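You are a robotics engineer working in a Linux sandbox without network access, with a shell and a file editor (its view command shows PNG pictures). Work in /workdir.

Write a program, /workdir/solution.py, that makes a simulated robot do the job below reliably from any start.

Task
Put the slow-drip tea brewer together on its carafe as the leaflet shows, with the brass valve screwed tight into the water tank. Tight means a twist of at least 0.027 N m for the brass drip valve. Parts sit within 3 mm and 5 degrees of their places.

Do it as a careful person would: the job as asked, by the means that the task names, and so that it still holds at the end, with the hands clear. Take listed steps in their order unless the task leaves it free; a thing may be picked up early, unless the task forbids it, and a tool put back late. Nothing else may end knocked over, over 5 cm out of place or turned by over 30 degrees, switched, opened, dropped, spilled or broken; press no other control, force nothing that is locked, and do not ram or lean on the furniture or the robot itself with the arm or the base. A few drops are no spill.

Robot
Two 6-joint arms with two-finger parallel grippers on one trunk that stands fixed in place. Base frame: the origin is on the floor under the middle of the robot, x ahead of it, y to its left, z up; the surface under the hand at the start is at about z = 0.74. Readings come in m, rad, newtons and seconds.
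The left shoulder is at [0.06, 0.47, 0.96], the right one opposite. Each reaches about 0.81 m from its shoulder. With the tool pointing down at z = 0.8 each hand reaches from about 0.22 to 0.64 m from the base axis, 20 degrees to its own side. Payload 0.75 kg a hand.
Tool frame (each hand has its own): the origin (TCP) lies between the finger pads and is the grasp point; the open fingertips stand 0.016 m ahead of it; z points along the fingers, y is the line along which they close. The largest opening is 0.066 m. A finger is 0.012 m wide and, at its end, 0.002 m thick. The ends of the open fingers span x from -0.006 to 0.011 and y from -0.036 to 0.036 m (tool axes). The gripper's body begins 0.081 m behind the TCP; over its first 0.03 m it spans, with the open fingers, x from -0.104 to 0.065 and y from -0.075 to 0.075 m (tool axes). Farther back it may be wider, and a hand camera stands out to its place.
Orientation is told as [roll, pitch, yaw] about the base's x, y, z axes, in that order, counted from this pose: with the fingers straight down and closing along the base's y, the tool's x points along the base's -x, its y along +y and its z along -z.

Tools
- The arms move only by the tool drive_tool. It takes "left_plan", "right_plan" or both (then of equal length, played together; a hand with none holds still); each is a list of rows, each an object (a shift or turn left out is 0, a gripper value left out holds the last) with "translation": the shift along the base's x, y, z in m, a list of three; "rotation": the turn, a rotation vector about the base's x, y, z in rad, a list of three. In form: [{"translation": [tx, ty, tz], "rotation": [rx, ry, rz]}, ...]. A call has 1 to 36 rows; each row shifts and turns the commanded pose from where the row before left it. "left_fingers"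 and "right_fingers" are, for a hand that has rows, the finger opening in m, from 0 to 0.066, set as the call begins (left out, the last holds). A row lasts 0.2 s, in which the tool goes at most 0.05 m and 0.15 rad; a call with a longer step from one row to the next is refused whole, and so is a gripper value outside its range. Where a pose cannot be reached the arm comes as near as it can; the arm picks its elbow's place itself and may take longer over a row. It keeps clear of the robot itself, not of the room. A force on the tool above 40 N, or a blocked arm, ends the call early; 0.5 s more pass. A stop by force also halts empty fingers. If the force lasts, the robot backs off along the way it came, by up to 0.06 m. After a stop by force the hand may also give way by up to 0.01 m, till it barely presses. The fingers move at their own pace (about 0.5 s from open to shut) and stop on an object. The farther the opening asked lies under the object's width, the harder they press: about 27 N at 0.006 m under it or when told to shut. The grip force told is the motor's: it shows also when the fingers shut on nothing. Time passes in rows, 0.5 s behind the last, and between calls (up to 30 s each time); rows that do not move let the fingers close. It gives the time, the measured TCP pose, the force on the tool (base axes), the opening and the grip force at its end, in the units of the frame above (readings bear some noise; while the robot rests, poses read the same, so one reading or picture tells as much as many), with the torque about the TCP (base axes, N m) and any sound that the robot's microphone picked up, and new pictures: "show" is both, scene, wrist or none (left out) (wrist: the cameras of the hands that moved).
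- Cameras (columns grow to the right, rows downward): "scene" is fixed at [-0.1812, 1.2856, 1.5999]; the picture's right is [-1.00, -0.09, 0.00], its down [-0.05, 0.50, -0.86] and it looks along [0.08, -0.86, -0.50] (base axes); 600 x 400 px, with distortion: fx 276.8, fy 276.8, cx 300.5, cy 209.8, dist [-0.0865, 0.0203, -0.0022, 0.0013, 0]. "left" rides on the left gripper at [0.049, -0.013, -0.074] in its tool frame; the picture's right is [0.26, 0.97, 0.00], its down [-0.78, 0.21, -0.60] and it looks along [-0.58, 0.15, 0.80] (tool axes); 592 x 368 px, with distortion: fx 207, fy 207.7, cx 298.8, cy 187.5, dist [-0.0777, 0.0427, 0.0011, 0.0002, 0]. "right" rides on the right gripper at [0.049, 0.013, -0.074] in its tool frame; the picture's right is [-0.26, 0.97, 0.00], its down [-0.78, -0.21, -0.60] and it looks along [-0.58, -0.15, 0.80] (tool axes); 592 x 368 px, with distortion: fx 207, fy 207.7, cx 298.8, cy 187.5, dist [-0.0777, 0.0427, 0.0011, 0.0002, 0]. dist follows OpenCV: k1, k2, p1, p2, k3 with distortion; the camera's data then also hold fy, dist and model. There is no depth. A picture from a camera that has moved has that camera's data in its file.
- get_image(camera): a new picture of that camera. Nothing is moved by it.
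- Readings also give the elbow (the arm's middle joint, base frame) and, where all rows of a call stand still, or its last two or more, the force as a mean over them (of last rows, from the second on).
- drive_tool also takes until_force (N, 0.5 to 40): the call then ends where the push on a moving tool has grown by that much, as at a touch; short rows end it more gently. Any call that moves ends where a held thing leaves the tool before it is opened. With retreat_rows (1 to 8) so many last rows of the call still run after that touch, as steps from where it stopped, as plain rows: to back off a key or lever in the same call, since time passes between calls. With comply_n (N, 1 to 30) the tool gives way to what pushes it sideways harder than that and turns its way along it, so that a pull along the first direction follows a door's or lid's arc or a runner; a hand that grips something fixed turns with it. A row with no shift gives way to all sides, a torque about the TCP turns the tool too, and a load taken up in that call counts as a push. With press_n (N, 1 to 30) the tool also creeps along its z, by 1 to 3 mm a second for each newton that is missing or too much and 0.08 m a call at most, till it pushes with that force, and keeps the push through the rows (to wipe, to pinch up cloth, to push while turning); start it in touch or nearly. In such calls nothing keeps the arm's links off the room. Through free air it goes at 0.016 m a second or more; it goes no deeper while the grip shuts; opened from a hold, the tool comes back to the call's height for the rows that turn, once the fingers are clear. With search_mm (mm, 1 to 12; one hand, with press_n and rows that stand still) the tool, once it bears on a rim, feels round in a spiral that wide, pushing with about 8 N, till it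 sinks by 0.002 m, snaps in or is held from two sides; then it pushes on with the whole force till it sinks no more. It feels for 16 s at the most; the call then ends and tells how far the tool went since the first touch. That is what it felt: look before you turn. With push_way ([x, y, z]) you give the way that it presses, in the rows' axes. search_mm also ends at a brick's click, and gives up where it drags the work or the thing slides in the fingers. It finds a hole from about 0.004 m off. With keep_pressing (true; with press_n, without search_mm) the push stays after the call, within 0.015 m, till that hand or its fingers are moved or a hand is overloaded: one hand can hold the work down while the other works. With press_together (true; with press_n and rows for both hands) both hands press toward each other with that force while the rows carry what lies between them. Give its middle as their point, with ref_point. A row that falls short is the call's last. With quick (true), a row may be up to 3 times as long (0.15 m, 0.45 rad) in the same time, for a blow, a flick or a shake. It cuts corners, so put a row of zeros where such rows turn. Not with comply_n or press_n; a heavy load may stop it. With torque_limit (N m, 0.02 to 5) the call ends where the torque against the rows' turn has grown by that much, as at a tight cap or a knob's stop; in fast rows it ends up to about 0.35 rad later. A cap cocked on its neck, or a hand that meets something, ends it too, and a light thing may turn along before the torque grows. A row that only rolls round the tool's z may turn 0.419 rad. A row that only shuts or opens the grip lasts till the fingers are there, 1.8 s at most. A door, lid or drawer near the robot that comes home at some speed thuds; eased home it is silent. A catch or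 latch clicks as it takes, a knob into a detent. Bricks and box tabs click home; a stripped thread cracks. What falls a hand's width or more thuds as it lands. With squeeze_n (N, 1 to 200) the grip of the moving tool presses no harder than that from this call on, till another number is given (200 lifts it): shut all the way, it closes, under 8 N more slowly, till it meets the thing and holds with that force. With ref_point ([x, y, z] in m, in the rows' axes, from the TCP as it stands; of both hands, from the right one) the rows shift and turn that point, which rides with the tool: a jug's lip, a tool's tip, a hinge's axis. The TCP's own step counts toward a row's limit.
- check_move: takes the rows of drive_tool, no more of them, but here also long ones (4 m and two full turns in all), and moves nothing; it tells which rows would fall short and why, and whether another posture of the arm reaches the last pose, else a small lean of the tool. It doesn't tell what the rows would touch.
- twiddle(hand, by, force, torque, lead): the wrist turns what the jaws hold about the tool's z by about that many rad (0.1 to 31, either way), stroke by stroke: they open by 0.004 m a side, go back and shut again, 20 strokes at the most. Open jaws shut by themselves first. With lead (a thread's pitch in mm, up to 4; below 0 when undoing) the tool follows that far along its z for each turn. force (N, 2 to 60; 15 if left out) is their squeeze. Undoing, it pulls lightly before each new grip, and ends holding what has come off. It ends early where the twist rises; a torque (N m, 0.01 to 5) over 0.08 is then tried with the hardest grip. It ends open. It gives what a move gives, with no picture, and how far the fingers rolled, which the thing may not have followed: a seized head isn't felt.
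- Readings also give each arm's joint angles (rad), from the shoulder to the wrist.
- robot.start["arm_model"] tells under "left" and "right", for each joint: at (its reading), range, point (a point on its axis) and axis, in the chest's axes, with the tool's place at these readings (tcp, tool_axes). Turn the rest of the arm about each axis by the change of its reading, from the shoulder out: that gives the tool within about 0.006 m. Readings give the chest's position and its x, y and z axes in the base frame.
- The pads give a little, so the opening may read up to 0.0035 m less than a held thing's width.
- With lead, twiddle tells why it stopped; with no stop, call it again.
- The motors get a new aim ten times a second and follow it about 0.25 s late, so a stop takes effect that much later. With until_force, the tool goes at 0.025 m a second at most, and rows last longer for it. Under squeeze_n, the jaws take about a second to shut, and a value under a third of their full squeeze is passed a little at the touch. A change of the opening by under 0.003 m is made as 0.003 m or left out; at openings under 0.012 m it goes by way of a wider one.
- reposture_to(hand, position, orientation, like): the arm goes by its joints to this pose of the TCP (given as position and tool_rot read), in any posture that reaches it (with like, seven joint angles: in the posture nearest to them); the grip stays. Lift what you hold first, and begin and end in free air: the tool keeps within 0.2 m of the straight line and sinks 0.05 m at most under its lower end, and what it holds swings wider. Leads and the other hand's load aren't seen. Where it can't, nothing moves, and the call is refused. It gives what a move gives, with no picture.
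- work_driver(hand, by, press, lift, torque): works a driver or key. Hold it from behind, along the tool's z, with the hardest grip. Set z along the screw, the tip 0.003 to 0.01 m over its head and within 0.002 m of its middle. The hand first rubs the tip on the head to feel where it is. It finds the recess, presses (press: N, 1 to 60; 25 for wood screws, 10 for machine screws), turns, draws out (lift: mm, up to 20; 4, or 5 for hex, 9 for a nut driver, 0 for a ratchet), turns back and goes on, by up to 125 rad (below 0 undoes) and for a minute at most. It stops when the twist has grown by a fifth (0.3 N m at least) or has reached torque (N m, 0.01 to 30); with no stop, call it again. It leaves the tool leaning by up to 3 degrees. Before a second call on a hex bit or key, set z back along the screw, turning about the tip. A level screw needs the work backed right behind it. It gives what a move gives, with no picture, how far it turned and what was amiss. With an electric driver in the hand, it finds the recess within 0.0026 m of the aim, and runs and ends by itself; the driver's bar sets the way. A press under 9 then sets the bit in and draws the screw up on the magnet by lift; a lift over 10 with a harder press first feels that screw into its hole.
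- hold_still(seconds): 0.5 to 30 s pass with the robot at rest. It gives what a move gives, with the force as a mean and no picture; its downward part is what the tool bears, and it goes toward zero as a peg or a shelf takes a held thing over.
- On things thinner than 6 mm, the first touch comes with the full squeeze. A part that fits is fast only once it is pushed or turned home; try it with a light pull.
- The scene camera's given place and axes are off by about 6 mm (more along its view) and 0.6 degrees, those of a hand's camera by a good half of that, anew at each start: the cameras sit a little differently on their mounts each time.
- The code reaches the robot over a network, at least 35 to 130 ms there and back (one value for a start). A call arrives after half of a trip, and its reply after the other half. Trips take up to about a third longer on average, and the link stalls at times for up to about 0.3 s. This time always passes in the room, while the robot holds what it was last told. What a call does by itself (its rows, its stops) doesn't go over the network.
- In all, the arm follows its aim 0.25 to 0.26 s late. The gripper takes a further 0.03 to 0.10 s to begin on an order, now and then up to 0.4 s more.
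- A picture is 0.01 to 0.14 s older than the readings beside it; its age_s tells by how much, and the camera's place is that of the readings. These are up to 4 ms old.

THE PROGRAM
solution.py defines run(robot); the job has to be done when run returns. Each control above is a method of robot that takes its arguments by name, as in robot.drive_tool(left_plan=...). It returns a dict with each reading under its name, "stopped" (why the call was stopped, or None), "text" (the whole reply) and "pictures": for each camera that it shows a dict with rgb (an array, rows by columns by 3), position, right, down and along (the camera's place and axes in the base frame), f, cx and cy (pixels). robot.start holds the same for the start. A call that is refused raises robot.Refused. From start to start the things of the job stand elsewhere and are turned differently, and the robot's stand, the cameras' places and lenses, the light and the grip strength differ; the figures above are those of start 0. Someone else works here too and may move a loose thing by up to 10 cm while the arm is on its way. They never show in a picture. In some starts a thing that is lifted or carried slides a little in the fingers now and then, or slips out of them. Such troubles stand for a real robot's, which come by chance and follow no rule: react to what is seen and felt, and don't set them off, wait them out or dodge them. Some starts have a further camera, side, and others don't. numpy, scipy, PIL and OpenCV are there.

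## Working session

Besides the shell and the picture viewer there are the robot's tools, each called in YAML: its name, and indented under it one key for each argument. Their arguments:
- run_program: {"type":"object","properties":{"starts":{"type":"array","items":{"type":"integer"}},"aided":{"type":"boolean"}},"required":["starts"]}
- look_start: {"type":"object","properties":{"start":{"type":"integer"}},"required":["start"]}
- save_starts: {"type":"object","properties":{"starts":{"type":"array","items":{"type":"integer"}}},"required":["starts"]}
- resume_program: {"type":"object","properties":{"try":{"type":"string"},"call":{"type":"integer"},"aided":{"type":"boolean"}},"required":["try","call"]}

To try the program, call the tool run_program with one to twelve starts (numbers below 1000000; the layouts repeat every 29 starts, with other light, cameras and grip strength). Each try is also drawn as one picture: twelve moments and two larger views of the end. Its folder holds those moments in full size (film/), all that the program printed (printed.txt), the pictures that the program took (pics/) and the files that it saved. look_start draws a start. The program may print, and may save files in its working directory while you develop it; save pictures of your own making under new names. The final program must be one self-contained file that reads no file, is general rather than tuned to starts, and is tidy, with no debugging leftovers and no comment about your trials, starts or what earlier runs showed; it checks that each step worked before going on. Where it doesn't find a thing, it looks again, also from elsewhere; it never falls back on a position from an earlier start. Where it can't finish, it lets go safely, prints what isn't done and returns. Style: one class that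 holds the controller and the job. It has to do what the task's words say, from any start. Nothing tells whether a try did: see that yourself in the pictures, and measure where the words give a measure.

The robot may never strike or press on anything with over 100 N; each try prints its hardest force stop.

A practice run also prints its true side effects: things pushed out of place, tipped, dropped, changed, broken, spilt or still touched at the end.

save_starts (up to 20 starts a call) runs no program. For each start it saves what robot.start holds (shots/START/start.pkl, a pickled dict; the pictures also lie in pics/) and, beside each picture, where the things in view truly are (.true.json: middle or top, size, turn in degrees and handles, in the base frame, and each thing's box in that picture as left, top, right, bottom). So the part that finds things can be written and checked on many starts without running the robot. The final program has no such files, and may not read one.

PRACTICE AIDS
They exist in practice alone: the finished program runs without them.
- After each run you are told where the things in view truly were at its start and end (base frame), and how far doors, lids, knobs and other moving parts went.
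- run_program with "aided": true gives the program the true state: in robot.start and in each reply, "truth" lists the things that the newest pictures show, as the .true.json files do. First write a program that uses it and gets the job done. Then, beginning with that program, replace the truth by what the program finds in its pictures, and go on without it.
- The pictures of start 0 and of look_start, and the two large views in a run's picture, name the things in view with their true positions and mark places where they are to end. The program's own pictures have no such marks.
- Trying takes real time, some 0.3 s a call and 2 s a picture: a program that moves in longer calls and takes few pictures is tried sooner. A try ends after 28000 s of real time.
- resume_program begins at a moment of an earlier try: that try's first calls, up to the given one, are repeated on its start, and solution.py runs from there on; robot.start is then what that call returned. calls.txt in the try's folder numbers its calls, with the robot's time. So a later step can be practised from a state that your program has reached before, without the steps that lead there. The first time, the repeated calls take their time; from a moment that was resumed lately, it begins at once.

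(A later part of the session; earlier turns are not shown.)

```bash
cd /workdir/runs; for s in 20 22 25; do echo "== $s"; awk '/PLAN valve/{f=1} f' 042_start$s/say.txt | sed "s/array(//g; s/)//g; s/'//g; s/  */ /g" | cut -c1-190 | head -$([ $s = 20 ] && echo 42 || echo 52); done
```

```text
== 20
PLAN valve left -1.6 0.046 from [353.7 436.3 745.2] [-0.3 1. 0. ] to [350.7 40.2 748. ] [-0.5 -0.9 0. ]
255 #60 pick valve left 0.03 0.066 (valve, [0.339, 0.486, 0.748], 0.737, 90, 15.0
 locate valve (0.63, [ 16.4, -54.2, 5.7], tilt 90.0
258 #61 pick valve left 0.03 0.066 (valve, [0.339, 0.486, 0.748], 0.737, 90, 15.0
 locate valve (0.54, [ 15.6, -53.8, 8.5], tilt 90.0
265 #62 aside valve left 0.03 0.0147 (tank, [0.363, 0.146, 0.943], 0.908, 0, 147.0 (valve, [0.322, -0.007, 0.781], 0.769, 90, 150.0
 locate_load valve (0.67, [27.4, 48.5, 10.4], tilt 92.0
269 #63 near valve left 0.06 0.0147 (tank, [0.363, 0.146, 0.943], 0.908, 0, 147.0 (valve, [0.324, -0.007, 0.769], 0.756, 88, 153.0
 locate_load valve (0.61, [27.8, 49.1, 9.3], tilt 91.1
275 #64 back valve left 0.07 0.0658 (tank, [0.363, 0.146, 0.943], 0.908, 0, 147.0 (valve, [0.323, -0.008, 0.748], 0.737, 90, 151.0
 locate valve (0.52, [26.5, 46.1, 13.4], tilt 90.0
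PLAN valve right -1.2 0.033 from [349.5 38.1 750.4] [-0.5 -0.9 0. ] to [613.6 29.8 748. ] [-0.7 -0.7 0. ]
279 #65 pick valve right 0.36 0.066 (valve, [0.323, -0.008, 0.748], 0.737, 90, 151.0
 locate valve (0.85, [27.9, 46.8, 10.2], tilt 90.0
282 #66 pick valve right 0.38 0.066 (valve, [0.323, -0.008, 0.748], 0.737, 90, 151.0
 locate valve (0.86, [28.1, 47.1, 10.1], tilt 90.0
288 #67 aside valve right 0.38 0.0147 (tank, [0.363, 0.146, 0.943], 0.908, 0, 147.0 (valve, [0.573, -0.007, 0.775], 0.761, 87, 136.0
 locate_load valve (0.82, [39.6, 33.3, 10.8], tilt 85.4
292 #68 near valve right 0.45 0.0147 (tank, [0.363, 0.146, 0.943], 0.908, 0, 147.0 (valve, [0.573, -0.005, 0.766], 0.754, 91, 132.0
 locate_load valve (0.73, [37.7, 32.7, 13.4], tilt 89.2
299 #69 back valve right 0.47 0.0657 (tank, [0.363, 0.146, 0.943], 0.908, 0, 147.0 (valve, [0.577, -0.002, 0.748], 0.736, 90, 132.0
 locate valve (0.85, [41.1, 34. , 10.3], tilt 90.0
PLAN valve right -0.9 0.026 from [618.1 32. 746.3] [-0.7 -0.7 0. ] to [364.2 144.1 914.5] [0. 0. 1.]
302 #70 pick valve right 0.67 0.0657 (valve, [0.577, -0.002, 0.748], 0.736, 90, 132.0
 locate valve (0.92, [42.5, 34.6, 9.7], tilt 90.0
305 #71 pick valve right 0.67 0.0657 (valve, [0.577, -0.002, 0.748], 0.736, 90, 132.0
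 locate valve (0.84, [42.8, 34.8, 10.6], tilt 90.0
312 #72 aside valve right 0.9 0.0147 (tank, [0.363, 0.146, 0.943], 0.908, 0, 147.0 (valve, [0.362, 0.145, 1.047], 0.995, 1, 36.0
 locate_load valve (0.94, [ 2.1, -2.4, 4. ], tilt 1.0
 locate_top tank (0.75, [ 2.5, -1.7, 1.2], tilt 0.8
318 #73 down valve right 0.9 0.0147 (tank, [0.364, 0.148, 0.943], 0.908, 0, 147.0 (valve, [0.364, 0.148, 0.967], 0.915, 0, 36.0
 locate_load valve (1.03, [ 2.3, -2.7, 3.9], tilt 0.7
 locate tank (0.48, [ 1.7, -1.8, -0. ], tilt 0.2
324 #74 down valve right 0.9 0.0147 (tank, [0.366, 0.148, 0.943], 0.908, 0, 147.0 (valve, [0.366, 0.148, 0.967], 0.914, 0, 36.0
 locate_load valve (1.01, [ 1.3, -3.1, 4.6], tilt 0.7
 locate tank (0.51, [ 0.5, 0.6, -5.2], tilt 0.8
332 #75 down valve right 0.91 0.0147 (tank, [0.365, 0.149, 0.943], 0.908, 1, 147.0 (valve, [0.365, 0.15, 0.967], 0.914, 1, 36.0
 locate_load valve (1.06, [ 1.2, -3.7, 4.5], tilt 0.4
 locate tank (0.58, [ 0.8, -1. , -1. ], tilt 0.7
338 #76 down valve right 0.9 0.0147 (tank, [0.363, 0.149, 0.943], 0.908, 1, 148.0 (valve, [0.363, 0.149, 0.967], 0.915, 1, 36.0
 locate_load valve (1.06, [ 1.7, -3.3, 3.8], tilt 0.2
 locate tank (0.58, [ 1.3, -1.5, -1. ], tilt 0.7
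== 22
PLAN valve left -0.9 0.033 from [448.8 361.7 746.3] [0.3 1. 0. ] to [323.3 65.4 914.5] [0. 0. 1.]
419 #91 pick valve left 0.66 0.066 (valve, [0.459, 0.411, 0.748], 0.738, 90, -16.0
 locate valve (0.91, [-11.1, -46.2, 10.5], tilt 90.0
422 #92 pick valve left 0.67 0.066 (valve, [0.459, 0.411, 0.748], 0.738, 90, -16.0
 locate valve (0.87, [-11.2, -45.8, 10.8], tilt 90.0
429 #93 aside valve left 0.9 0.0146 (tank, [0.32, 0.065, 0.943], 0.908, 0, -120.0 (valve, [0.32, 0.068, 1.041], 0.989, 1, -166.0
 locate_load valve (0.76, [ 1.5, -2.7, 2.9], tilt 1.5
 locate_top tank (0.67, [ 2.4, -2.2, 0.4], tilt 0.3
436 #94 down valve left 0.88 0.0144 (tank, [0.319, 0.064, 0.943], 0.908, 0, -120.0 (valve, [0.319, 0.064, 0.966], 0.914, 0, -164.0
 locate_load valve (0.89, [ 3.4, -2. , 6.2], tilt 0.8
 locate tank (0.60, [ 2.6, -2.2, -1. ], tilt 0.5
445 #95 down valve left 0.88 0.0144 (tank, [0.322, 0.063, 0.943], 0.908, 0, -121.0 (valve, [0.322, 0.063, 0.967], 0.914, 0, -164.0
 locate_load valve (0.88, [ 4.2, -1.4, 6.7], tilt 0.3
 locate tank (0.60, [ 2.7, -1.7, -0.8], tilt 0.3
450 #96 down valve left 0.88 0.0144 (tank, [0.319, 0.065, 0.943], 0.908, 1, -122.0 (valve, [0.319, 0.065, 0.967], 0.915, 1, -164.0
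 locate_load valve (0.89, [ 4.6, -1.8, 5.7], tilt 0.3
 locate tank (0.61, [ 3.1, -2. , -0.6], tilt 0.2
455 #97 down valve left 0.88 0.0144 (tank, [0.318, 0.064, 0.943], 0.908, 0, -121.0 (valve, [0.318, 0.064, 0.967], 0.914, 1, -164.0
 locate_load valve (0.88, [ 3.5, -2. , 5.4], tilt 0.2
 locate tank (0.58, [ 2.4, -2. , -1.1], tilt 0.5
461 #98 down valve left 0.88 0.0144 (tank, [0.319, 0.062, 0.943], 0.908, 0, -121.0 (valve, [0.318, 0.062, 0.967], 0.914, 1, -164.0
 locate_load valve (0.88, [ 4.4, -1.6, 5.7], tilt 0.2
 locate tank (0.59, [ 2.6, -1.7, -1. ], tilt 0.4
465 #99 aside valve left 0.87 0.0144 (tank, [0.321, 0.069, 1.018], 0.982, 2, -122.0 (valve, [0.32, 0.068, 1.041], 0.989, 2, -164.0
 locate_load valve (0.90, [ 3.8, -1.4, 3.7], tilt 0.9
 locate_top tank (0.50, [ -9.6, 6.4, -72.6], tilt 0.8
472 #100 down valve left 0.91 0.0146 (tank, [0.309, 0.075, 0.953], 0.918, 0, -121.0 (valve, [0.308, 0.075, 0.976], 0.924, 0, -163.0
 locate_load valve (0.88, [ 5.2, -1.3, 4.8], tilt 0.5
 locate tank (0.60, [ 1.8, -1.3, -1.6], tilt 0.6
477 #101 down valve left 0.91 0.0146 (tank, [0.31, 0.077, 0.953], 0.917, 1, -120.0 (valve, [0.31, 0.076, 0.977], 0.924, 1, -163.0
 locate_load valve (0.86, [ 4.2, -0.6, 4.1], tilt 0.9
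 locate tank (0.59, [ 2.8, -1.4, 0.8], tilt 1.1
483 #102 down valve left 0.91 0.0146 (tank, [0.309, 0.078, 0.953], 0.917, 1, -121.0 (valve, [0.308, 0.077, 0.977], 0.924, 1, -163.0
 locate_load valve (0.92, [ 5.2, -1.2, 4.5], tilt 1.0
 locate tank (0.62, [ 2.6, -2.2, 0. ], tilt 1.0
488 #103 down valve left 0.91 0.0146 (tank, [0.307, 0.077, 0.953], 0.917, 2, -120.0 (valve, [0.307, 0.076, 0.977], 0.924, 2, -163.0
 locate_load valve (0.93, [ 5.1, -0.8, 3.8], tilt 1.6
 locate tank (0.63, [ 3.3, -1.5, -0.1], tilt 1.6
494 #104 down valve left 0.91 0.0146 (tank, [0.309, 0.075, 0.953], 0.917, 1, -121.0 (valve, [0.308, 0.074, 0.977], 0.924, 1, -163.0
 locate_load valve (0.91, [ 5.8, -1.1, 4.1], tilt 1.6
 locate tank (0.64, [ 2.8, -1.9, 0.2], tilt 1.3
498 #105 aside valve left 0.88 0.0146 (tank, [0.322, 0.07, 1.019], 0.982, 3, -121.0 (valve, [0.321, 0.069, 1.043], 0.99, 3, -164.0
 locate_load valve (0.93, [5.1, 0.1, 2.7], tilt 3.0
 locate_top tank (0.46, [ -6.2, -1.7, -73.2], tilt 0.9
508 #106 down valve left 0.96 0.0146 (tank, [0.312, 0.069, 0.953], 0.918, 0, -120.0 (valve, [0.312, 0.069, 0.976], 0.924, 0, -163.0
 locate_load valve (0.94, [ 4.6, -1.6, 3.8], tilt 0.2
 locate tank (0.50, [ 1. , -1.4, -8.3], tilt 0.5
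513 #107 down valve left 0.96 0.0146 (tank, [0.314, 0.069, 0.953], 0.917, 1, -120.0 (valve, [0.314, 0.069, 0.976], 0.924, 1, -163.0
 locate_load valve (0.94, [ 5. , -1.3, 4.5], tilt 0.5
 locate tank (0.51, [ 1.1, -1.1, -5.4], tilt 0.9
518 #108 down valve left 0.96 0.0146 (tank, [0.313, 0.071, 0.953], 0.917, 1, -120.0 (valve, [0.313, 0.071, 0.976], 0.924, 1, -163.0
 locate_load valve (0.94, [ 5.2, -1.3, 4.2], tilt 0.6
== 25
PLAN valve left 1.7 0.037 from [247.6 376.4 748.4] [ 0.9 -0.3 0. ] to [430.7 37. 748. ] [-0.6 -0.8 0. ]
340 #78 pick valve left 0.13 0.066 (valve, [0.353, 0.386, 0.748], 0.739, 90, 151.0
 locate valve (0.17, [-108.7, -6.7, 10. ], tilt 90.0
343 #79 search valve left 0.09 0.066 (tank, [0.493, 0.26, 0.943], 0.908, 0, 33.0 (valve, [0.353, 0.386, 0.748], 0.739, 90, 151.0
 sight (0.44, [252. , 388.1, 747.3], [ 0.9, -0.4, 0. ]
346 #80 search valve left 0.15 0.066 (tank, [0.493, 0.26, 0.943], 0.908, 0, 33.0 (valve, [0.353, 0.386, 0.748], 0.739, 90, 151.0
 sight (0.47, [383.3, 429.3, 746.6], [-0.5, -0.9, 0. ]
349 #81 search valve left 0.3 0.066 (tank, [0.493, 0.26, 0.943], 0.908, 0, 33.0 (valve, [0.353, 0.386, 0.748], 0.739, 90, 151.0
 sight (0.43, [421.6, 305.9, 747.5], [-0.9, 0.4, 0. ]
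352 #82 search valve left 0.1 0.066 (tank, [0.493, 0.26, 0.943], 0.908, 0, 33.0 (valve, [0.353, 0.386, 0.748], 0.739, 90, 151.0
 sight
355 #83 search valve left 0.1 0.066 (tank, [0.493, 0.26, 0.943], 0.908, 0, 33.0 (valve, [0.353, 0.386, 0.748], 0.739, 90, 151.0
 sight
358 #84 search valve left 0.29 0.066 (tank, [0.493, 0.26, 0.943], 0.908, 0, 33.0 (valve, [0.353, 0.386, 0.748], 0.739, 90, 151.0
 sight (0.43, [258.6, 399.4, 746.3], [ 0.8, -0.5, 0. ]
PLAN valve left 1.7 0.037 from [258.6 399.4 746.3] [ 0.8 -0.5 0. ] to [430.7 37. 748. ] [-0.6 -0.8 0. ]
361 #85 pick valve left 0.13 0.066 (valve, [0.353, 0.386, 0.748], 0.739, 90, 151.0
 locate valve (0.24, [-100.7, 3.3, 6.2], tilt 90.0
364 #86 search valve left 0.1 0.066 (tank, [0.493, 0.26, 0.943], 0.908, 0, 33.0 (valve, [0.353, 0.386, 0.748], 0.739, 90, 151.0
 sight
367 #87 search valve left 0.11 0.066 (tank, [0.493, 0.26, 0.943], 0.908, 0, 33.0 (valve, [0.353, 0.386, 0.748], 0.739, 90, 151.0
 sight
370 #88 search valve left 0.29 0.066 (tank, [0.493, 0.26, 0.943], 0.908, 0, 33.0 (valve, [0.353, 0.386, 0.748], 0.739, 90, 151.0
 sight
373 #89 search valve left 0.3 0.066 (tank, [0.493, 0.26, 0.943], 0.908, 0, 33.0 (valve, [0.353, 0.386, 0.748], 0.739, 90, 151.0
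 sight
376 #90 search valve left 0.4 0.066 (tank, [0.493, 0.26, 0.943], 0.908, 0, 33.0 (valve, [0.353, 0.386, 0.748], 0.739, 90, 151.0
 sight (0.44, [385.3, 429.3, 743.4], [-0.5, -0.9, 0. ]
379 #91 search valve left 0.1 0.066 (tank, [0.493, 0.26, 0.943], 0.908, 0, 33.0 (valve, [0.353, 0.386, 0.748], 0.739, 90, 151.0
 sight
382 #92 search valve left 0.31 0.066 (tank, [0.493, 0.26, 0.943], 0.908, 0, 33.0 (valve, [0.353, 0.386, 0.748], 0.739, 90, 151.0
 sight (0.61, [383.4, 429.4, 744. ], [-0.5, -0.9, 0. ]
PLAN valve left -0.9 0.028 from [383.4 429.4 744. ] [-0.5 -0.9 0. ] to [497.8 256.3 914.5] [0. 0. 1.]
385 #93 pick valve left 0.67 0.066 (valve, [0.353, 0.386, 0.748], 0.739, 90, 151.0
 locate valve (1.00, [29.4, 41.8, 8.2], tilt 90.0
388 #94 pick valve left 0.67 0.066 (valve, [0.353, 0.386, 0.748], 0.739, 90, 151.0
 locate valve (1.08, [31.1, 45.6, 7.4], tilt 90.0
394 #95 aside valve left 0.9 0.0148 (tank, [0.493, 0.26, 0.943], 0.908, 0, 33.0 (valve, [0.494, 0.263, 1.049], 0.997, 0, 160.0
 locate_load valve (0.92, [ 3.9, -3.4, 2.1], tilt 0.9
 locate_top tank (0.72, [ 3. , -4.2, 1.4], tilt 0.9
401 #96 down valve left 0.89 0.0146 (tank, [0.493, 0.259, 0.943], 0.908, 0, 33.0 (valve, [0.493, 0.259, 0.966], 0.914, 0, 163.0
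 locate_load valve (1.19, [ 4.7, -2.4, 3.7], tilt 0.2
 locate tank (0.60, [ 3. , -4. , -2.9], tilt 0.4
409 #97 down valve left 0.89 0.0146 (tank, [0.493, 0.258, 0.943], 0.908, 0, 31.0 (valve, [0.493, 0.258, 0.967], 0.915, 1, 163.0
 locate_load valve (1.19, [ 4.8, -2.4, 2.7], tilt 0.1
 locate tank (0.58, [ 3. , -3.8, -3.1], tilt 0.5
418 #98 down valve left 0.89 0.0146 (tank, [0.492, 0.258, 0.943], 0.908, 0, 32.0 (valve, [0.492, 0.258, 0.967], 0.915, 1, 163.0
 locate_load valve (1.16, [ 4. , -1.8, 2.7], tilt 0.3
 locate tank (0.62, [ 2.3, -3.4, -2.8], tilt 0.5
423 #99 down valve left 0.89 0.0146 (tank, [0.491, 0.257, 0.943], 0.908, 1, 33.0 (valve, [0.491, 0.257, 0.967], 0.915, 1, 164.0
 locate_load valve (1.15, [ 4.4, -2.1, 3. ], tilt 0.6
 locate tank (0.60, [ 2.7, -3.5, -2.3], tilt 0.7
```

```bash
cd /workdir && wc -l src/*.py && cat mk.sh && cat src/a_head.py src/b_move.py
```

```text
  258 src/a_head.py
  152 src/b_move.py
   69 src/c_see.py
  186 src/d_fit.py
  236 src/e_find.py
  244 src/f_plan.py
  330 src/g_job.py
 1475 total
#!/bin/sh
cd /workdir; cat src/[a-y]_*.py $1 > solution.py; python -c "compile(open('solution.py').read(),'s','exec')"; python -m pyflakes solution.py 2>/dev/null | head; wc -l solution.py
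"""Stacks the slow-drip tea brewer on its carafe and screws the valve in.

Lengths are in metres and angles in radians, except in the tables marked mm.
A pose is a pair (position, rotation matrix) in the base frame.
"""
from collections import Counter
from types import SimpleNamespace

import cv2
import numpy as np
from numpy.linalg import norm
from scipy.optimize import least_squares, linear_sum_assignment
from scipy.spatial.transform import Rotation

MM = 0.001
UP = np.array([0.0, 0.0, 1.0])
TABLE = 0.74

# The arms.
HANDS = ("left", "right")
SHOULDER = {"left": np.array([0.06, 0.47, 0.96]), "right": np.array([0.06, -0.47, 0.96])}
UPPER_ARM, ELBOW_OFFSET, FOREARM, WRIST = 0.3, 0.0595, 0.3, 0.1998
FINGERS_DOWN = np.diag([-1.0, 1.0, -1.0])
OPEN = 0.066
FRICTION_BAND = np.array([2.7, 19, 7.7, 2.1, 3.3, 2.3]) * 1e-3     # how far each joint trails its aim
STIFFNESS = np.array([200, 280])                            # of shoulder and elbow, N m / rad

# Outline of a finger near its tip (mm, tool frame, y from the inner face).
FINGER_EDGES = (((-2.1, 0.1, 13.2), (-17.2, 4.3, -27.7), 24),
                ((6.3, 0.0, 15.4), (1.2, -0.1, 15.2), 5),
                ((13.7, 13.7, -11.6), (8.8, 2.9, 13.2), 20))
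FINGER_HULL = ((-1.1, 0, 15.3), (8.2, 0, 15.4), (8.2, 1.7, 15.4), (-24, 6, -46), (-20, 6, -75),
               (17.4, 21.7, -30), (26, 6, -46), (26, 30, -46), (24, 32, -68))
# Points on the hand for keeping it clear (mm, tool frame, one side; fingers from the inner face).
FINGER_POINTS = ((-1, 2, 15), (8, 2, 15), (-7, 9, 0), (11, 9, 0), (-13, 15, -15), (14, 15, -15),
                 (-18, 22, -30), (17, 22, -30), (-24, 30, -46), (28, 30, -46), (28, 4, -46),
                 (-24, 42, -65), (28, 42, -65))
BODY_POINTS = ((-45, 75, -81), (0, 75, -81), (35, 75, -81), (-45, 75, -111), (35, 75, -111),
               (-60, 45, -81), (-104, 35, -81), (-104, 0, -81), (-70, 0, -81), (-104, 35, -130),
               (45, 45, -81), (65, 32, -74), (65, 0, -74), (65, 32, -115), (65, 0, -115),
               (40, 30, -150), (40, 30, -190), (0, 45, -150), (0, 45, -190), (-40, 30, -170))
MOUNT_DOUBT = np.array([0.004, 0.004, 0.006, 0.005, 0.005, 0.005])

# The hand cameras: place (mm) and turn (degrees about x, y, z) in the tool frame.
CAMERA = {"left": ((48.5, -13, -74), (-36.66, 0, 75.15)),
          "right": ((48.5, 13, -74), (-36.66, 0, 104.85))}
PINCH = np.array([3, 0, 9]) * MM      # the middle of the pads near the fingertips

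# The parts in the leaflet's order (mm from the foot): the radius that is gripped, the
# height of the grip, the whole height, and how far the foot sinks into the part below.
PARTS = {"carafe": (26.5, 85, 88, 0), "collar": (29, 20, 26, 10), "chamber": (28, 44, 58, 12),
         "basket": (28, 42, 46, 32), "plate": (28, 17.5, 21, 7), "tank": (28, 56, 70, 10),
         "valve": (8, 93, 104, 0), "lid": (29, 16, 19, 7)}
# How the parts look (mm). Walls are (radius, bottom, top), circles (radius, height, the half
# that shows). Two weights follow: for any edge there, and for the tint's rise outward across it.
NEAR, WHOLE, FAR = 1, 0, -1
GLASS = ("carafe", "chamber", "tank")
PALE, GREY, RED, YELLOW = (0.5, -0.8, 0.5), (0.5, -1, 0.5), (1, -0.7, -0.3), (0.5, 0.5, -1)
TINTS = {"plate": RED, "lid": RED, "valve": YELLOW}
WALLS = {
    "carafe": ((27.6, 77, 88, 0.4, -0.4), (44.7, 8, 45, 0.5, 0)),
    "collar": ((28.9, 11, 25.3, 0.8, 0),),
    "chamber": ((27.9, 12.5, 58, 0.6, 0), (15, 0, 13.5, 0, 0)),
    "basket": ((28, 32, 46, 0.6, -0.3), (22.7, 1, 33, 0.3, 0)),
    "plate": ((28, 7, 21, 0.5, -0.7),),
    "tank": ((28.2, 10.5, 70, 0.6, 0), (19, 0, 11.5, 0, 0)),
    "valve": ((8, 85, 103, 0.6, -0.6), (2.5, 15, 84, 0.2, -0.5), (8, 11, 13, 0.4, -0.6)),
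    "lid": ((29, 7, 18.5, 0.6, -0.6),)}
CIRCLES = {
    "carafe": ((27.6, 88, WHOLE, 0.5, -0.6), (24.4, 87.7, WHOLE, 0.6, 0.6), (41.4, 4.3, FAR, 0.5, -0.5),
               (43.5, -0.5, NEAR, 0.5, -0.3)),
    "collar": ((28.9, 25.3, WHOLE, 1, 0), (28.7, 10.7, NEAR, 0.7, 0.2), (19.2, 26, WHOLE, 0.3, 0.1),
               (17.3, 24.3, WHOLE, 0.6, 0.4), (17.3, 0.5, FAR, 0.7, 0)),
    "chamber": ((27.7, 57.8, WHOLE, 0.5, -0.5), (25, 56.9, WHOLE, 0.5, 0.6), (25.1, 16.1, FAR, 0.5, -0.6),
                (11.9, 15.7, WHOLE, 0.5, 0.6), (28.1, 12.6, NEAR, 0.6, -0.4)),
    "basket": ((28, 46, WHOLE, 0.6, -0.5), (23.6, 45, WHOLE, 0.7, 0.5), (28, 31.8, NEAR, 0.7, 0)),
    "plate": ((28, 21.1, FAR, 0.6, -0.6), (28, 21.2, NEAR, 0.7, -0.3), (27.9, 6.4, NEAR, 0.4, -0.7),
              (23.4, 21.1, WHOLE, 0.5, -0.2), (21.9, 19.3, WHOLE, 0.5, -0.5), (21.7, 4.3, FAR, 0.5, 0.4)),
    "tank": ((28, 70.1, WHOLE, 0.5, -0.5), (25.2, 69.3, WHOLE, 0.5, 0.5), (28.6, 49.9, WHOLE, 0.8, 0),
             (28.5, 53.9, WHOLE, 0.8, 0), (25.5, 13.1, FAR, 0.5, -0.5), (8.6, 13.5, WHOLE, 0.6, 0.5),
             (28.3, 10.1, NEAR, 0.6, -0.4)),
    "valve": ((6.6, 103.7, FAR, 0.5, -0.8), (6.5, 104.6, NEAR, 0.4, -0.2), (7.2, 84, NEAR, 0.4, -0.6),
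              (8, 11.3, WHOLE, 0.4, -0.7)),
    "lid": ((29, 18.2, FAR, 0.6, -0.6), (29, 18.6, NEAR, 0.7, -0.3), (28.9, 7.2, NEAR, 0.5, -0.6),
            (9.6, 19.1, WHOLE, 1, 0), (9.1, 3.6, FAR, 0.4, 0.3))}
STRIPE = 52         # the height of the tank's blue stripe (mm)
# Colours against the table's (log red / green, log blue / green, log green): mean and spread.
COLOURS = {"table": ((0, 0, -0.3), (0.04, 0.035, 1)), "glass": ((0.09, 0.07, 0.05), (0.04, 0.035, 0.4)),
           "black": ((0.15, 0.1, -0.9), (0.05, 0.05, 0.55)), "flowers": ((0.17, 0.4, -0.8), (0.08, 0.18, 0.7)),
           "copper": ((0.6, -0.35, -0.3), (0.2, 0.2, 0.6)), "bamboo": ((0.25, -0.2, 0.1), (0.14, 0.15, 0.45)),
           "brass": ((0.3, -0.6, -0.3), (0.15, 0.25, 0.7)), "steel": ((0.15, 0.09, 0), (0.04, 0.04, 0.45))}
# What shows of each part from above: a ring of one colour (inner and outer radius, height; mm).
PATCHES = {"carafe": ("glass", 0, 39, 4), "collar": ("black", 17, 28, 22), "chamber": ("glass", 12, 26, 14),
           "basket": ("flowers", 0, 19, 36), "plate": ("copper", 0, 26, 16), "tank": ("glass", 10, 26, 12),
           "valve": ("bamboo", 9, 26, 10), "lid": ("bamboo", 11, 27, 18)}
# The same for parts that can topple, with the patch's distance from the foot, and the
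# ways in which they then rest: the tilt, and the foot's height above the table (mm).
TOPPLED_PATCHES = {"chamber": ("glass", 0, 24, 30, 32), "basket": ("steel", 0, 21, 27, 26),
                   "tank": ("glass", 0, 26, 32, 36), "valve": ("brass", 0, 6, 9, 93)}
RESTS = {"chamber": ((0.75, 10.5), (1.57, 28)), "basket": ((1.41, 22.4),),
         "tank": ((0.84, 14), (1.57, 28)), "valve": ((1.57, 8),)}
# The least match that counts as seeing a part.
LEAST_MATCH = {"carafe": 0.42, "collar": 0.55, "chamber": 0.42, "basket": 0.55, "plate": 0.55, "tank": 0.42,
               "valve": 0.6, "lid": 0.7}
LEAST_TOPPLED_MATCH = 0.42
# Where the left hand looks first (the right one mirrors it): x, y, z, lean and swerve.
SURVEY = ((0.3, 0.3, 1.02, -0.3, -1), (0.33, 0.28, 1.0, -0.3, 0), (0.38, 0.2, 0.97, -0.3, 0.5),
          (0.32, 0.12, 1.0, -0.25, 0), (0.33, -0.02, 0.97, 0.15, 0.3), (0.4, 0.12, 0.95, 0.3, -0.5),
          (0.48, 0.1, 0.97, 0.15, 0), (0.54, 0.3, 1.02, -0.1, 1), (0.52, 0.28, 0.99, -0.1, 0),
          (0.47, 0.4, 0.97, 0, -0.6))
PARKING = {"left": np.array([0.3, 0.55, 1.08]), "right": np.array([0.3, -0.55, 1.08])}
FIVE_WAYS = [0, 1, 2, 0, 1]         # a round part shifts along three axes and turns about two
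CELL = 0.005
GROUND = np.stack(np.meshgrid(np.arange(0.12, 0.9, CELL), np.arange(-0.6, 0.7, CELL), [0], indexing="ij"), -1)[:, :, 0]
VALVE_SEAT = 174.5          # the valve's foot where its thread takes hold (mm)
# How far above its seat a part clears the tower, and where it first could touch it (mm).
RISE = {"collar": 28, "chamber": 30, "basket": 48, "plate": 25, "tank": 28, "valve": 78, "lid": 58}
ENTRY = {"collar": 10, "chamber": 12, "basket": 32, "plate": 7, "tank": 10, "valve": 8, "lid": 45}
CARAFE_SWEEP = 0.078        # the carafe's radius with its handle, whichever way that points
STANDOFF = 0.05             # how far the hand stands back along its fingers to look at a part
STROKE = 2.5                # the wrist turns the valve from minus this angle to plus it
TWIST = 0.045               # N m; well over what counts as tight
LEANS = (0, 0.15, 0.3, 0.42, 0.54, 0.64, 0.74)
TOPPLED_LEANS = np.round(np.arange(-2.1, 2.2, 0.1), 1)
JOINT_RANGE = np.array([[-2, -1.2, 0.55, -1.2, 0.25, -2.7], [2, 1.2, 2.6, 1.2, 2.1, 2.7]])


def turn(vector):
    return Rotation.from_rotvec(vector).as_matrix()


def turn_between(a, b):
    return Rotation.from_matrix(b @ a.T).as_rotvec()


def about(axis, angle):
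    i, j = (axis + 1) % 3, (axis + 2) % 3
    matrix = np.zeros(np.shape(angle) + (3, 3))
    matrix[..., axis, axis] = 1
    matrix[..., i, i] = matrix[..., j, j] = np.cos(angle)
    matrix[..., j, i], matrix[..., i, j] = np.sin(angle), -np.sin(angle)
    return matrix


def about_y(angle):
    return about(1, angle)


def about_z(angle):
    return about(2, angle)


def unit(vectors):
    return vectors / (norm(vectors, axis=-1, keepdims=True) + 1e-12)


def attitude(heading, lean=0.0, roll=0.0):
    """The tool's rotation with the fingers leaning from straight down toward a heading."""
    return about_z(heading) @ about_y(-lean) @ FINGERS_DOWN @ about_z(roll)


def heading_to(hand, point):
    x, y = point[:2] - SHOULDER[hand][:2]
    return np.arctan2(y, x)


def forward(hand, q):
    """The tool's pose at the joint angles q, for one set of angles or for many."""
    upper = about_z(q[..., 0]) @ about_y(q[..., 1])
    fore = upper @ about_y(q[..., 2])
    tool = fore @ about_z(q[..., 3]) @ about_y(q[..., 4]) @ about_z(q[..., 5])
    wrist = SHOULDER[hand] + upper @ [ELBOW_OFFSET, 0, UPPER_ARM] + FOREARM * fore[..., 2]
    return wrist + WRIST * tool[..., 2], tool


def inverse(hand, position, rotation):
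    """The joint angles (elbow up) for poses; out of reach the elbow comes out straight."""
    upper, offset = np.hypot(UPPER_ARM, ELBOW_OFFSET), np.arctan2(ELBOW_OFFSET, UPPER_ARM)
    x, y, z = np.moveaxis(position - WRIST * rotation[..., 2] - SHOULDER[hand], -1, 0)
    cosine = (x * x + y * y + z * z - upper ** 2 - FOREARM ** 2) / (2 * upper * FOREARM)
    bend = np.arccos(np.clip(cosine, -1, 1))
    waist = np.arctan2(y, x)
    lift = np.arctan2(np.hypot(x, y), z) - offset
    lift = lift - np.arctan2(FOREARM * np.sin(bend), upper + FOREARM * np.cos(bend))
    m = about_y(-lift - bend - offset) @ about_z(-waist) @ rotation
    return np.stack([waist, lift, bend + offset, np.arctan2(m[..., 1, 2], m[..., 0, 2]),
                     np.arccos(np.clip(m[..., 2, 2], -1, 1)), np.arctan2(m[..., 2, 1], -m[..., 2, 0])], -1)


def project(view, points):
    """Pixels of points in a view; what the camera cannot see lands outside the picture."""
    local = (points - view.position) @ view.axes
    depth = np.maximum(local[..., 2], 0.002)
    x, y = local[..., 0] / depth, local[..., 1] / depth
    k1, k2, p1, p2, k3 = view.dist
    r2 = np.minimum(x * x + y * y, 3.2)
    scale = 1 + r2 * (k1 + r2 * (k2 + r2 * k3))
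    u = x * scale + 2 * p1 * x * y + p2 * (r2 + 2 * x * x)
    v = y * scale + p1 * (r2 + 2 * y * y) + 2 * p2 * x * y
    return np.stack([u, v], -1) * view.focal + view.centre


def project_edges(view, points, tangents):
    """Pixels of points on edges, and the edges' normals in the picture."""
    pixels = project(view, points)
    along = unit(project(view, points + 1e-4 * tangents) - pixels)
    return pixels, along[..., ::-1] * [-1, 1]


def sample(image, pixels):
    """The image's values between its pixels, and zero outside it."""
    flat = pixels.reshape(-1, 2).astype(np.float32)
    count = len(flat)
    flat = np.vstack([flat, np.zeros((1024 - count % 1024, 2), np.float32)]).reshape(-1, 1024, 2)
    values = cv2.remap(image, flat, None, cv2.INTER_LINEAR)
    return values.reshape(flat.size // 2, -1)[:count].reshape(pixels.shape[:-1] + image.shape[2:])


def lattice(*axes):
    return np.stack(np.meshgrid(*axes, indexing="ij"), -1).reshape(-1, len(axes))


def circle(centre, radius, count=16):
    angles = np.arange(count) * 2 * np.pi / count
    return centre + radius * np.c_[np.cos(angles), np.sin(angles), 0 * angles]


def posed(name, foot, axis=UP):
    return SimpleNamespace(name=name, foot=foot, axis=axis)


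def swivel(axis, onto):
    """The least rotation that takes one direction onto another."""
    return turn(unit(np.cross(axis, onto)) * np.arccos(np.clip(axis @ onto, -1, 1)))


def slanted(yaw, tilt):
    """The axis of a part that has toppled toward yaw."""
    return about_z(yaw) @ about_y(tilt) @ UP


def on_tower(body):
    return body.foot[2] > TABLE + 0.05


def rise(body):
    """How far a part is lifted before it goes sideways."""
    return RISE[body.name] * MM if on_tower(body) else 0.03


class Mishap(Exception):
    """A step went wrong, and another try may put it right."""


class Trouble(Exception):
    """The job cannot go on."""


class Brewer:
    """The controller of both arms and the job."""

    def __init__(self, robot):
        self.robot = robot
        self.now = robot.start
        self.arms = {hand: self.new_arm(hand) for hand in HANDS}
        self.feet = {}              # where each part stands, as far as is known
        self.toppled = {}           # the axes of those that do not stand upright
        self.missing = set(PARTS)   # the parts that have to be looked for
        self.built = []             # the parts that are in the tower
        self.tight = False
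        self.drift = np.zeros(2)    # how far the tower's top is off the carafe's axis
        self.plumb = {}             # where each hand finds that axis
        self.tries = Counter()      # how often each grip has been used
        self.site = self.holder = self.margins = self.outlooks = None

    def new_arm(self, hand):
        return SimpleNamespace(
            aim=self.reading(hand),             # the commanded pose
            offsets=np.zeros(6),                # true joint angles less the read ones
            mount=np.zeros(6),                  # shift and turn of the camera on the hand
            trail=np.zeros((6, 2)),             # per joint: sag and friction beyond the usual
            doubt=np.array([np.diag([0.003, 0.15 * band]) ** 2 for band in FRICTION_BAND]),
            way=np.zeros(6),                    # the way that each joint last went
            load=None, lean=0,                  # the held part in the tool frame, and its grip
            anchored=False)

    # ------------------------------------------------------------------ moving

    def reading(self, hand):
        rotation = Rotation.from_euler("xyz", self.now[hand + "_tool_rot"]).as_matrix()
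        return np.array(self.now[hand + "_position"]), rotation @ FINGERS_DOWN

    def joints(self, hand):
        return inverse(hand, *self.reading(hand)) + self.arms[hand].offsets

    def pose(self, hand):
        return forward(hand, self.joints(hand))

    def gap(self, hand):
        return self.now[hand + "_finger_gap"]

    def drive(self, hand, aims, fingers=None, **options):
        """Sends the commanded pose through these poses, one row each."""
        arm, rows = self.arms[hand], []
        position, rotation = arm.aim
        for next_position, next_rotation in aims:
            shift, spin = next_position - position, turn_between(rotation, next_rotation)
            parts = int(max(norm(shift) / 0.048, norm(spin) / 0.145)) + 1
            shift, spin = np.round(shift / parts, 4), np.round(spin / parts, 3)
            rows += [{"translation": list(shift), "rotation": list(spin)}] * parts
            position, rotation = position + parts * shift, turn(parts * spin) @ rotation
        arm.aim = position, rotation
        if fingers is not None:
            options[hand + "_fingers"] = fingers
        for first in range(0, len(rows), 36):
            self.now = self.robot.drive_tool(**{hand + "_plan": rows[first:first + 36]}, **options)
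            if self.now["stopped"] or any("out of reach" in key for key in self.now):
                for side, each in self.arms.items():
                    each.aim, each.way, each.anchored = self.reading(side), np.zeros(6), False
                return False
        return True

    def trail(self, hand, q):
        """How far the joints' aims must lead them at q: (sag, friction band)."""
        reach = ELBOW_OFFSET * np.cos(q[1]) + UPPER_ARM * np.sin(q[1]) + FOREARM * np.sin(q[1] + q[2])
        sag = np.array([0, 2 - 56 * reach, -7, 0, -5.3 * np.sin(q[1] + q[2] + q[4]), 0]) * 1e-3
        band = FRICTION_BAND * [1, 0.4 + 1.5 * reach, 1, 1, 1, 1]
        return np.array([sag, band]) + self.arms[hand].trail.T

    def anchor(self, hand):
        """Makes the commanded pose known by giving it outright; only in free air."""
        arm, q = self.arms[hand], inverse(hand, *self.reading(hand))
        position, rotation = forward(hand, q + self.trail(hand, q)[0])
        position = np.round(position, 4)
        angles = np.round(Rotation.from_matrix(rotation @ FINGERS_DOWN).as_euler("xyz"), 3)
        self.now = self.robot.reposture_to(hand=hand, position=list(position), orientation=list(angles),
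                                           like=list(self.now[hand + "_joint angles"]))
        arm.aim = position, Rotation.from_euler("xyz", angles).as_matrix() @ FINGERS_DOWN
        arm.way, arm.anchored = np.zeros(6), True

    def follow(self, hand, path, learn=True, **options):
        """Leads the joints along a path, aiming ahead of each by its sag and friction."""
        arm, aims = self.arms[hand], []
        start = last = self.joints(hand)
        run = np.zeros(6)
        for q in path:
            sag, band = self.trail(hand, q)
            way = np.where(abs(q - last) > 0.001, np.sign(q - last), arm.way)
            if (abs(way - arm.way) * band).max() > 0.012 and not aims:
                aims.append(last + sag + (arm.way + 0.75 * (way - arm.way)) * band)
            run = np.where(way == arm.way, run, 0) + abs(q - last)
            aims.append(q + sag + way * band)
            arm.way, last = way, q
        done = self.drive(hand, [forward(hand, q - arm.offsets) for q in aims], **options)
        if done and learn:
            self.learn_trail(arm, last - self.joints(hand), run, norm((last - start)[:3]))
        return done

    def learn_trail(self, arm, missed, run, travel):
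        """One Kalman step per joint on its sag and its friction band."""
        for j in np.flatnonzero(run > 0.001):
            arm.doubt[j] += np.diag([0.0005 + 0.004 * min(travel, 1), 0.0002]) ** 2
            weights = np.array([1.0, arm.way[j]])
            gain = arm.doubt[j] @ weights / (weights @ arm.doubt[j] @ weights + 0.0035 ** 2)
            arm.trail[j] += gain * np.clip(missed[j], -0.008, 0.008)
            arm.doubt[j] -= np.outer(gain, weights @ arm.doubt[j])

    def line(self, hand, position, rotation, step=0.015, **options):
        """Moves the tool straight to a pose."""
        start, axes = self.pose(hand)
        spin = turn_between(axes, rotation)
        count = int(max(norm(position - start) / step, norm(spin) / 0.1)) + 1
        path = [inverse(hand, start + t * (position - start), turn(t * spin) @ axes)
                for t in np.arange(1, count + 1) / count]
        return self.follow(hand, path, **options)

    def swing(self, hand, position, rotation):
        """Moves to a pose with all joints turning evenly."""
        start, end = self.joints(hand), inverse(hand, position, rotation)
        count = int(max(abs(end - start)[:3].max() / 0.07, abs(end - start).max() / 0.12)) + 1
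        return self.follow(hand, np.linspace(start, end, count + 1)[1:])

    def settle(self, hand, position, rotation, point=np.zeros(3), across=0.9 * MM, height=2.5 * MM):
        """Corrects until a point that rides with the tool is where the pose would put it."""
        for _ in range(5):
            at, axes = self.pose(hand)
            miss = at + axes @ point - position - rotation @ point
            if norm(miss[:2]) < across and abs(miss[2]) < height:
                return
            self.line(hand, position + UP * miss[2] * (abs(miss[2]) < height), rotation)

    def fingers(self, hand, opening):
        self.drive(hand, [self.arms[hand].aim] * 3, fingers=opening)
        return self.gap(hand)

    def bear(self, hand, force):
        """Makes the soft arm press straight down with about this force, or not at all."""
        arm, q = self.arms[hand], inverse(hand, *self.reading(hand))
        sag, band = self.trail(hand, q)
        levers = (forward(hand, q)[0][2] - forward(hand, q + 1e-4 * np.eye(6))[0][:, 2]) / 1e-4
        aim = q + sag
        aim[1:3] += force * levers[1:3] / STIFFNESS + [band[1] * (force > 0), 0]
        arm.way = np.zeros(6)
        self.drive(hand, zip(*forward(hand, np.linspace(inverse(hand, *arm.aim), aim, 3)[1:])))

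    def roll(self, hand, angle, step, **options):
        """Turns the last joint alone to this angle."""
        start = inverse(hand, *self.arms[hand].aim)
        path = np.linspace(start, np.r_[start[:5], angle], int(abs(angle - start[5]) / step) + 2)
        return self.drive(hand, zip(*forward(hand, path[1:])), **options)
```

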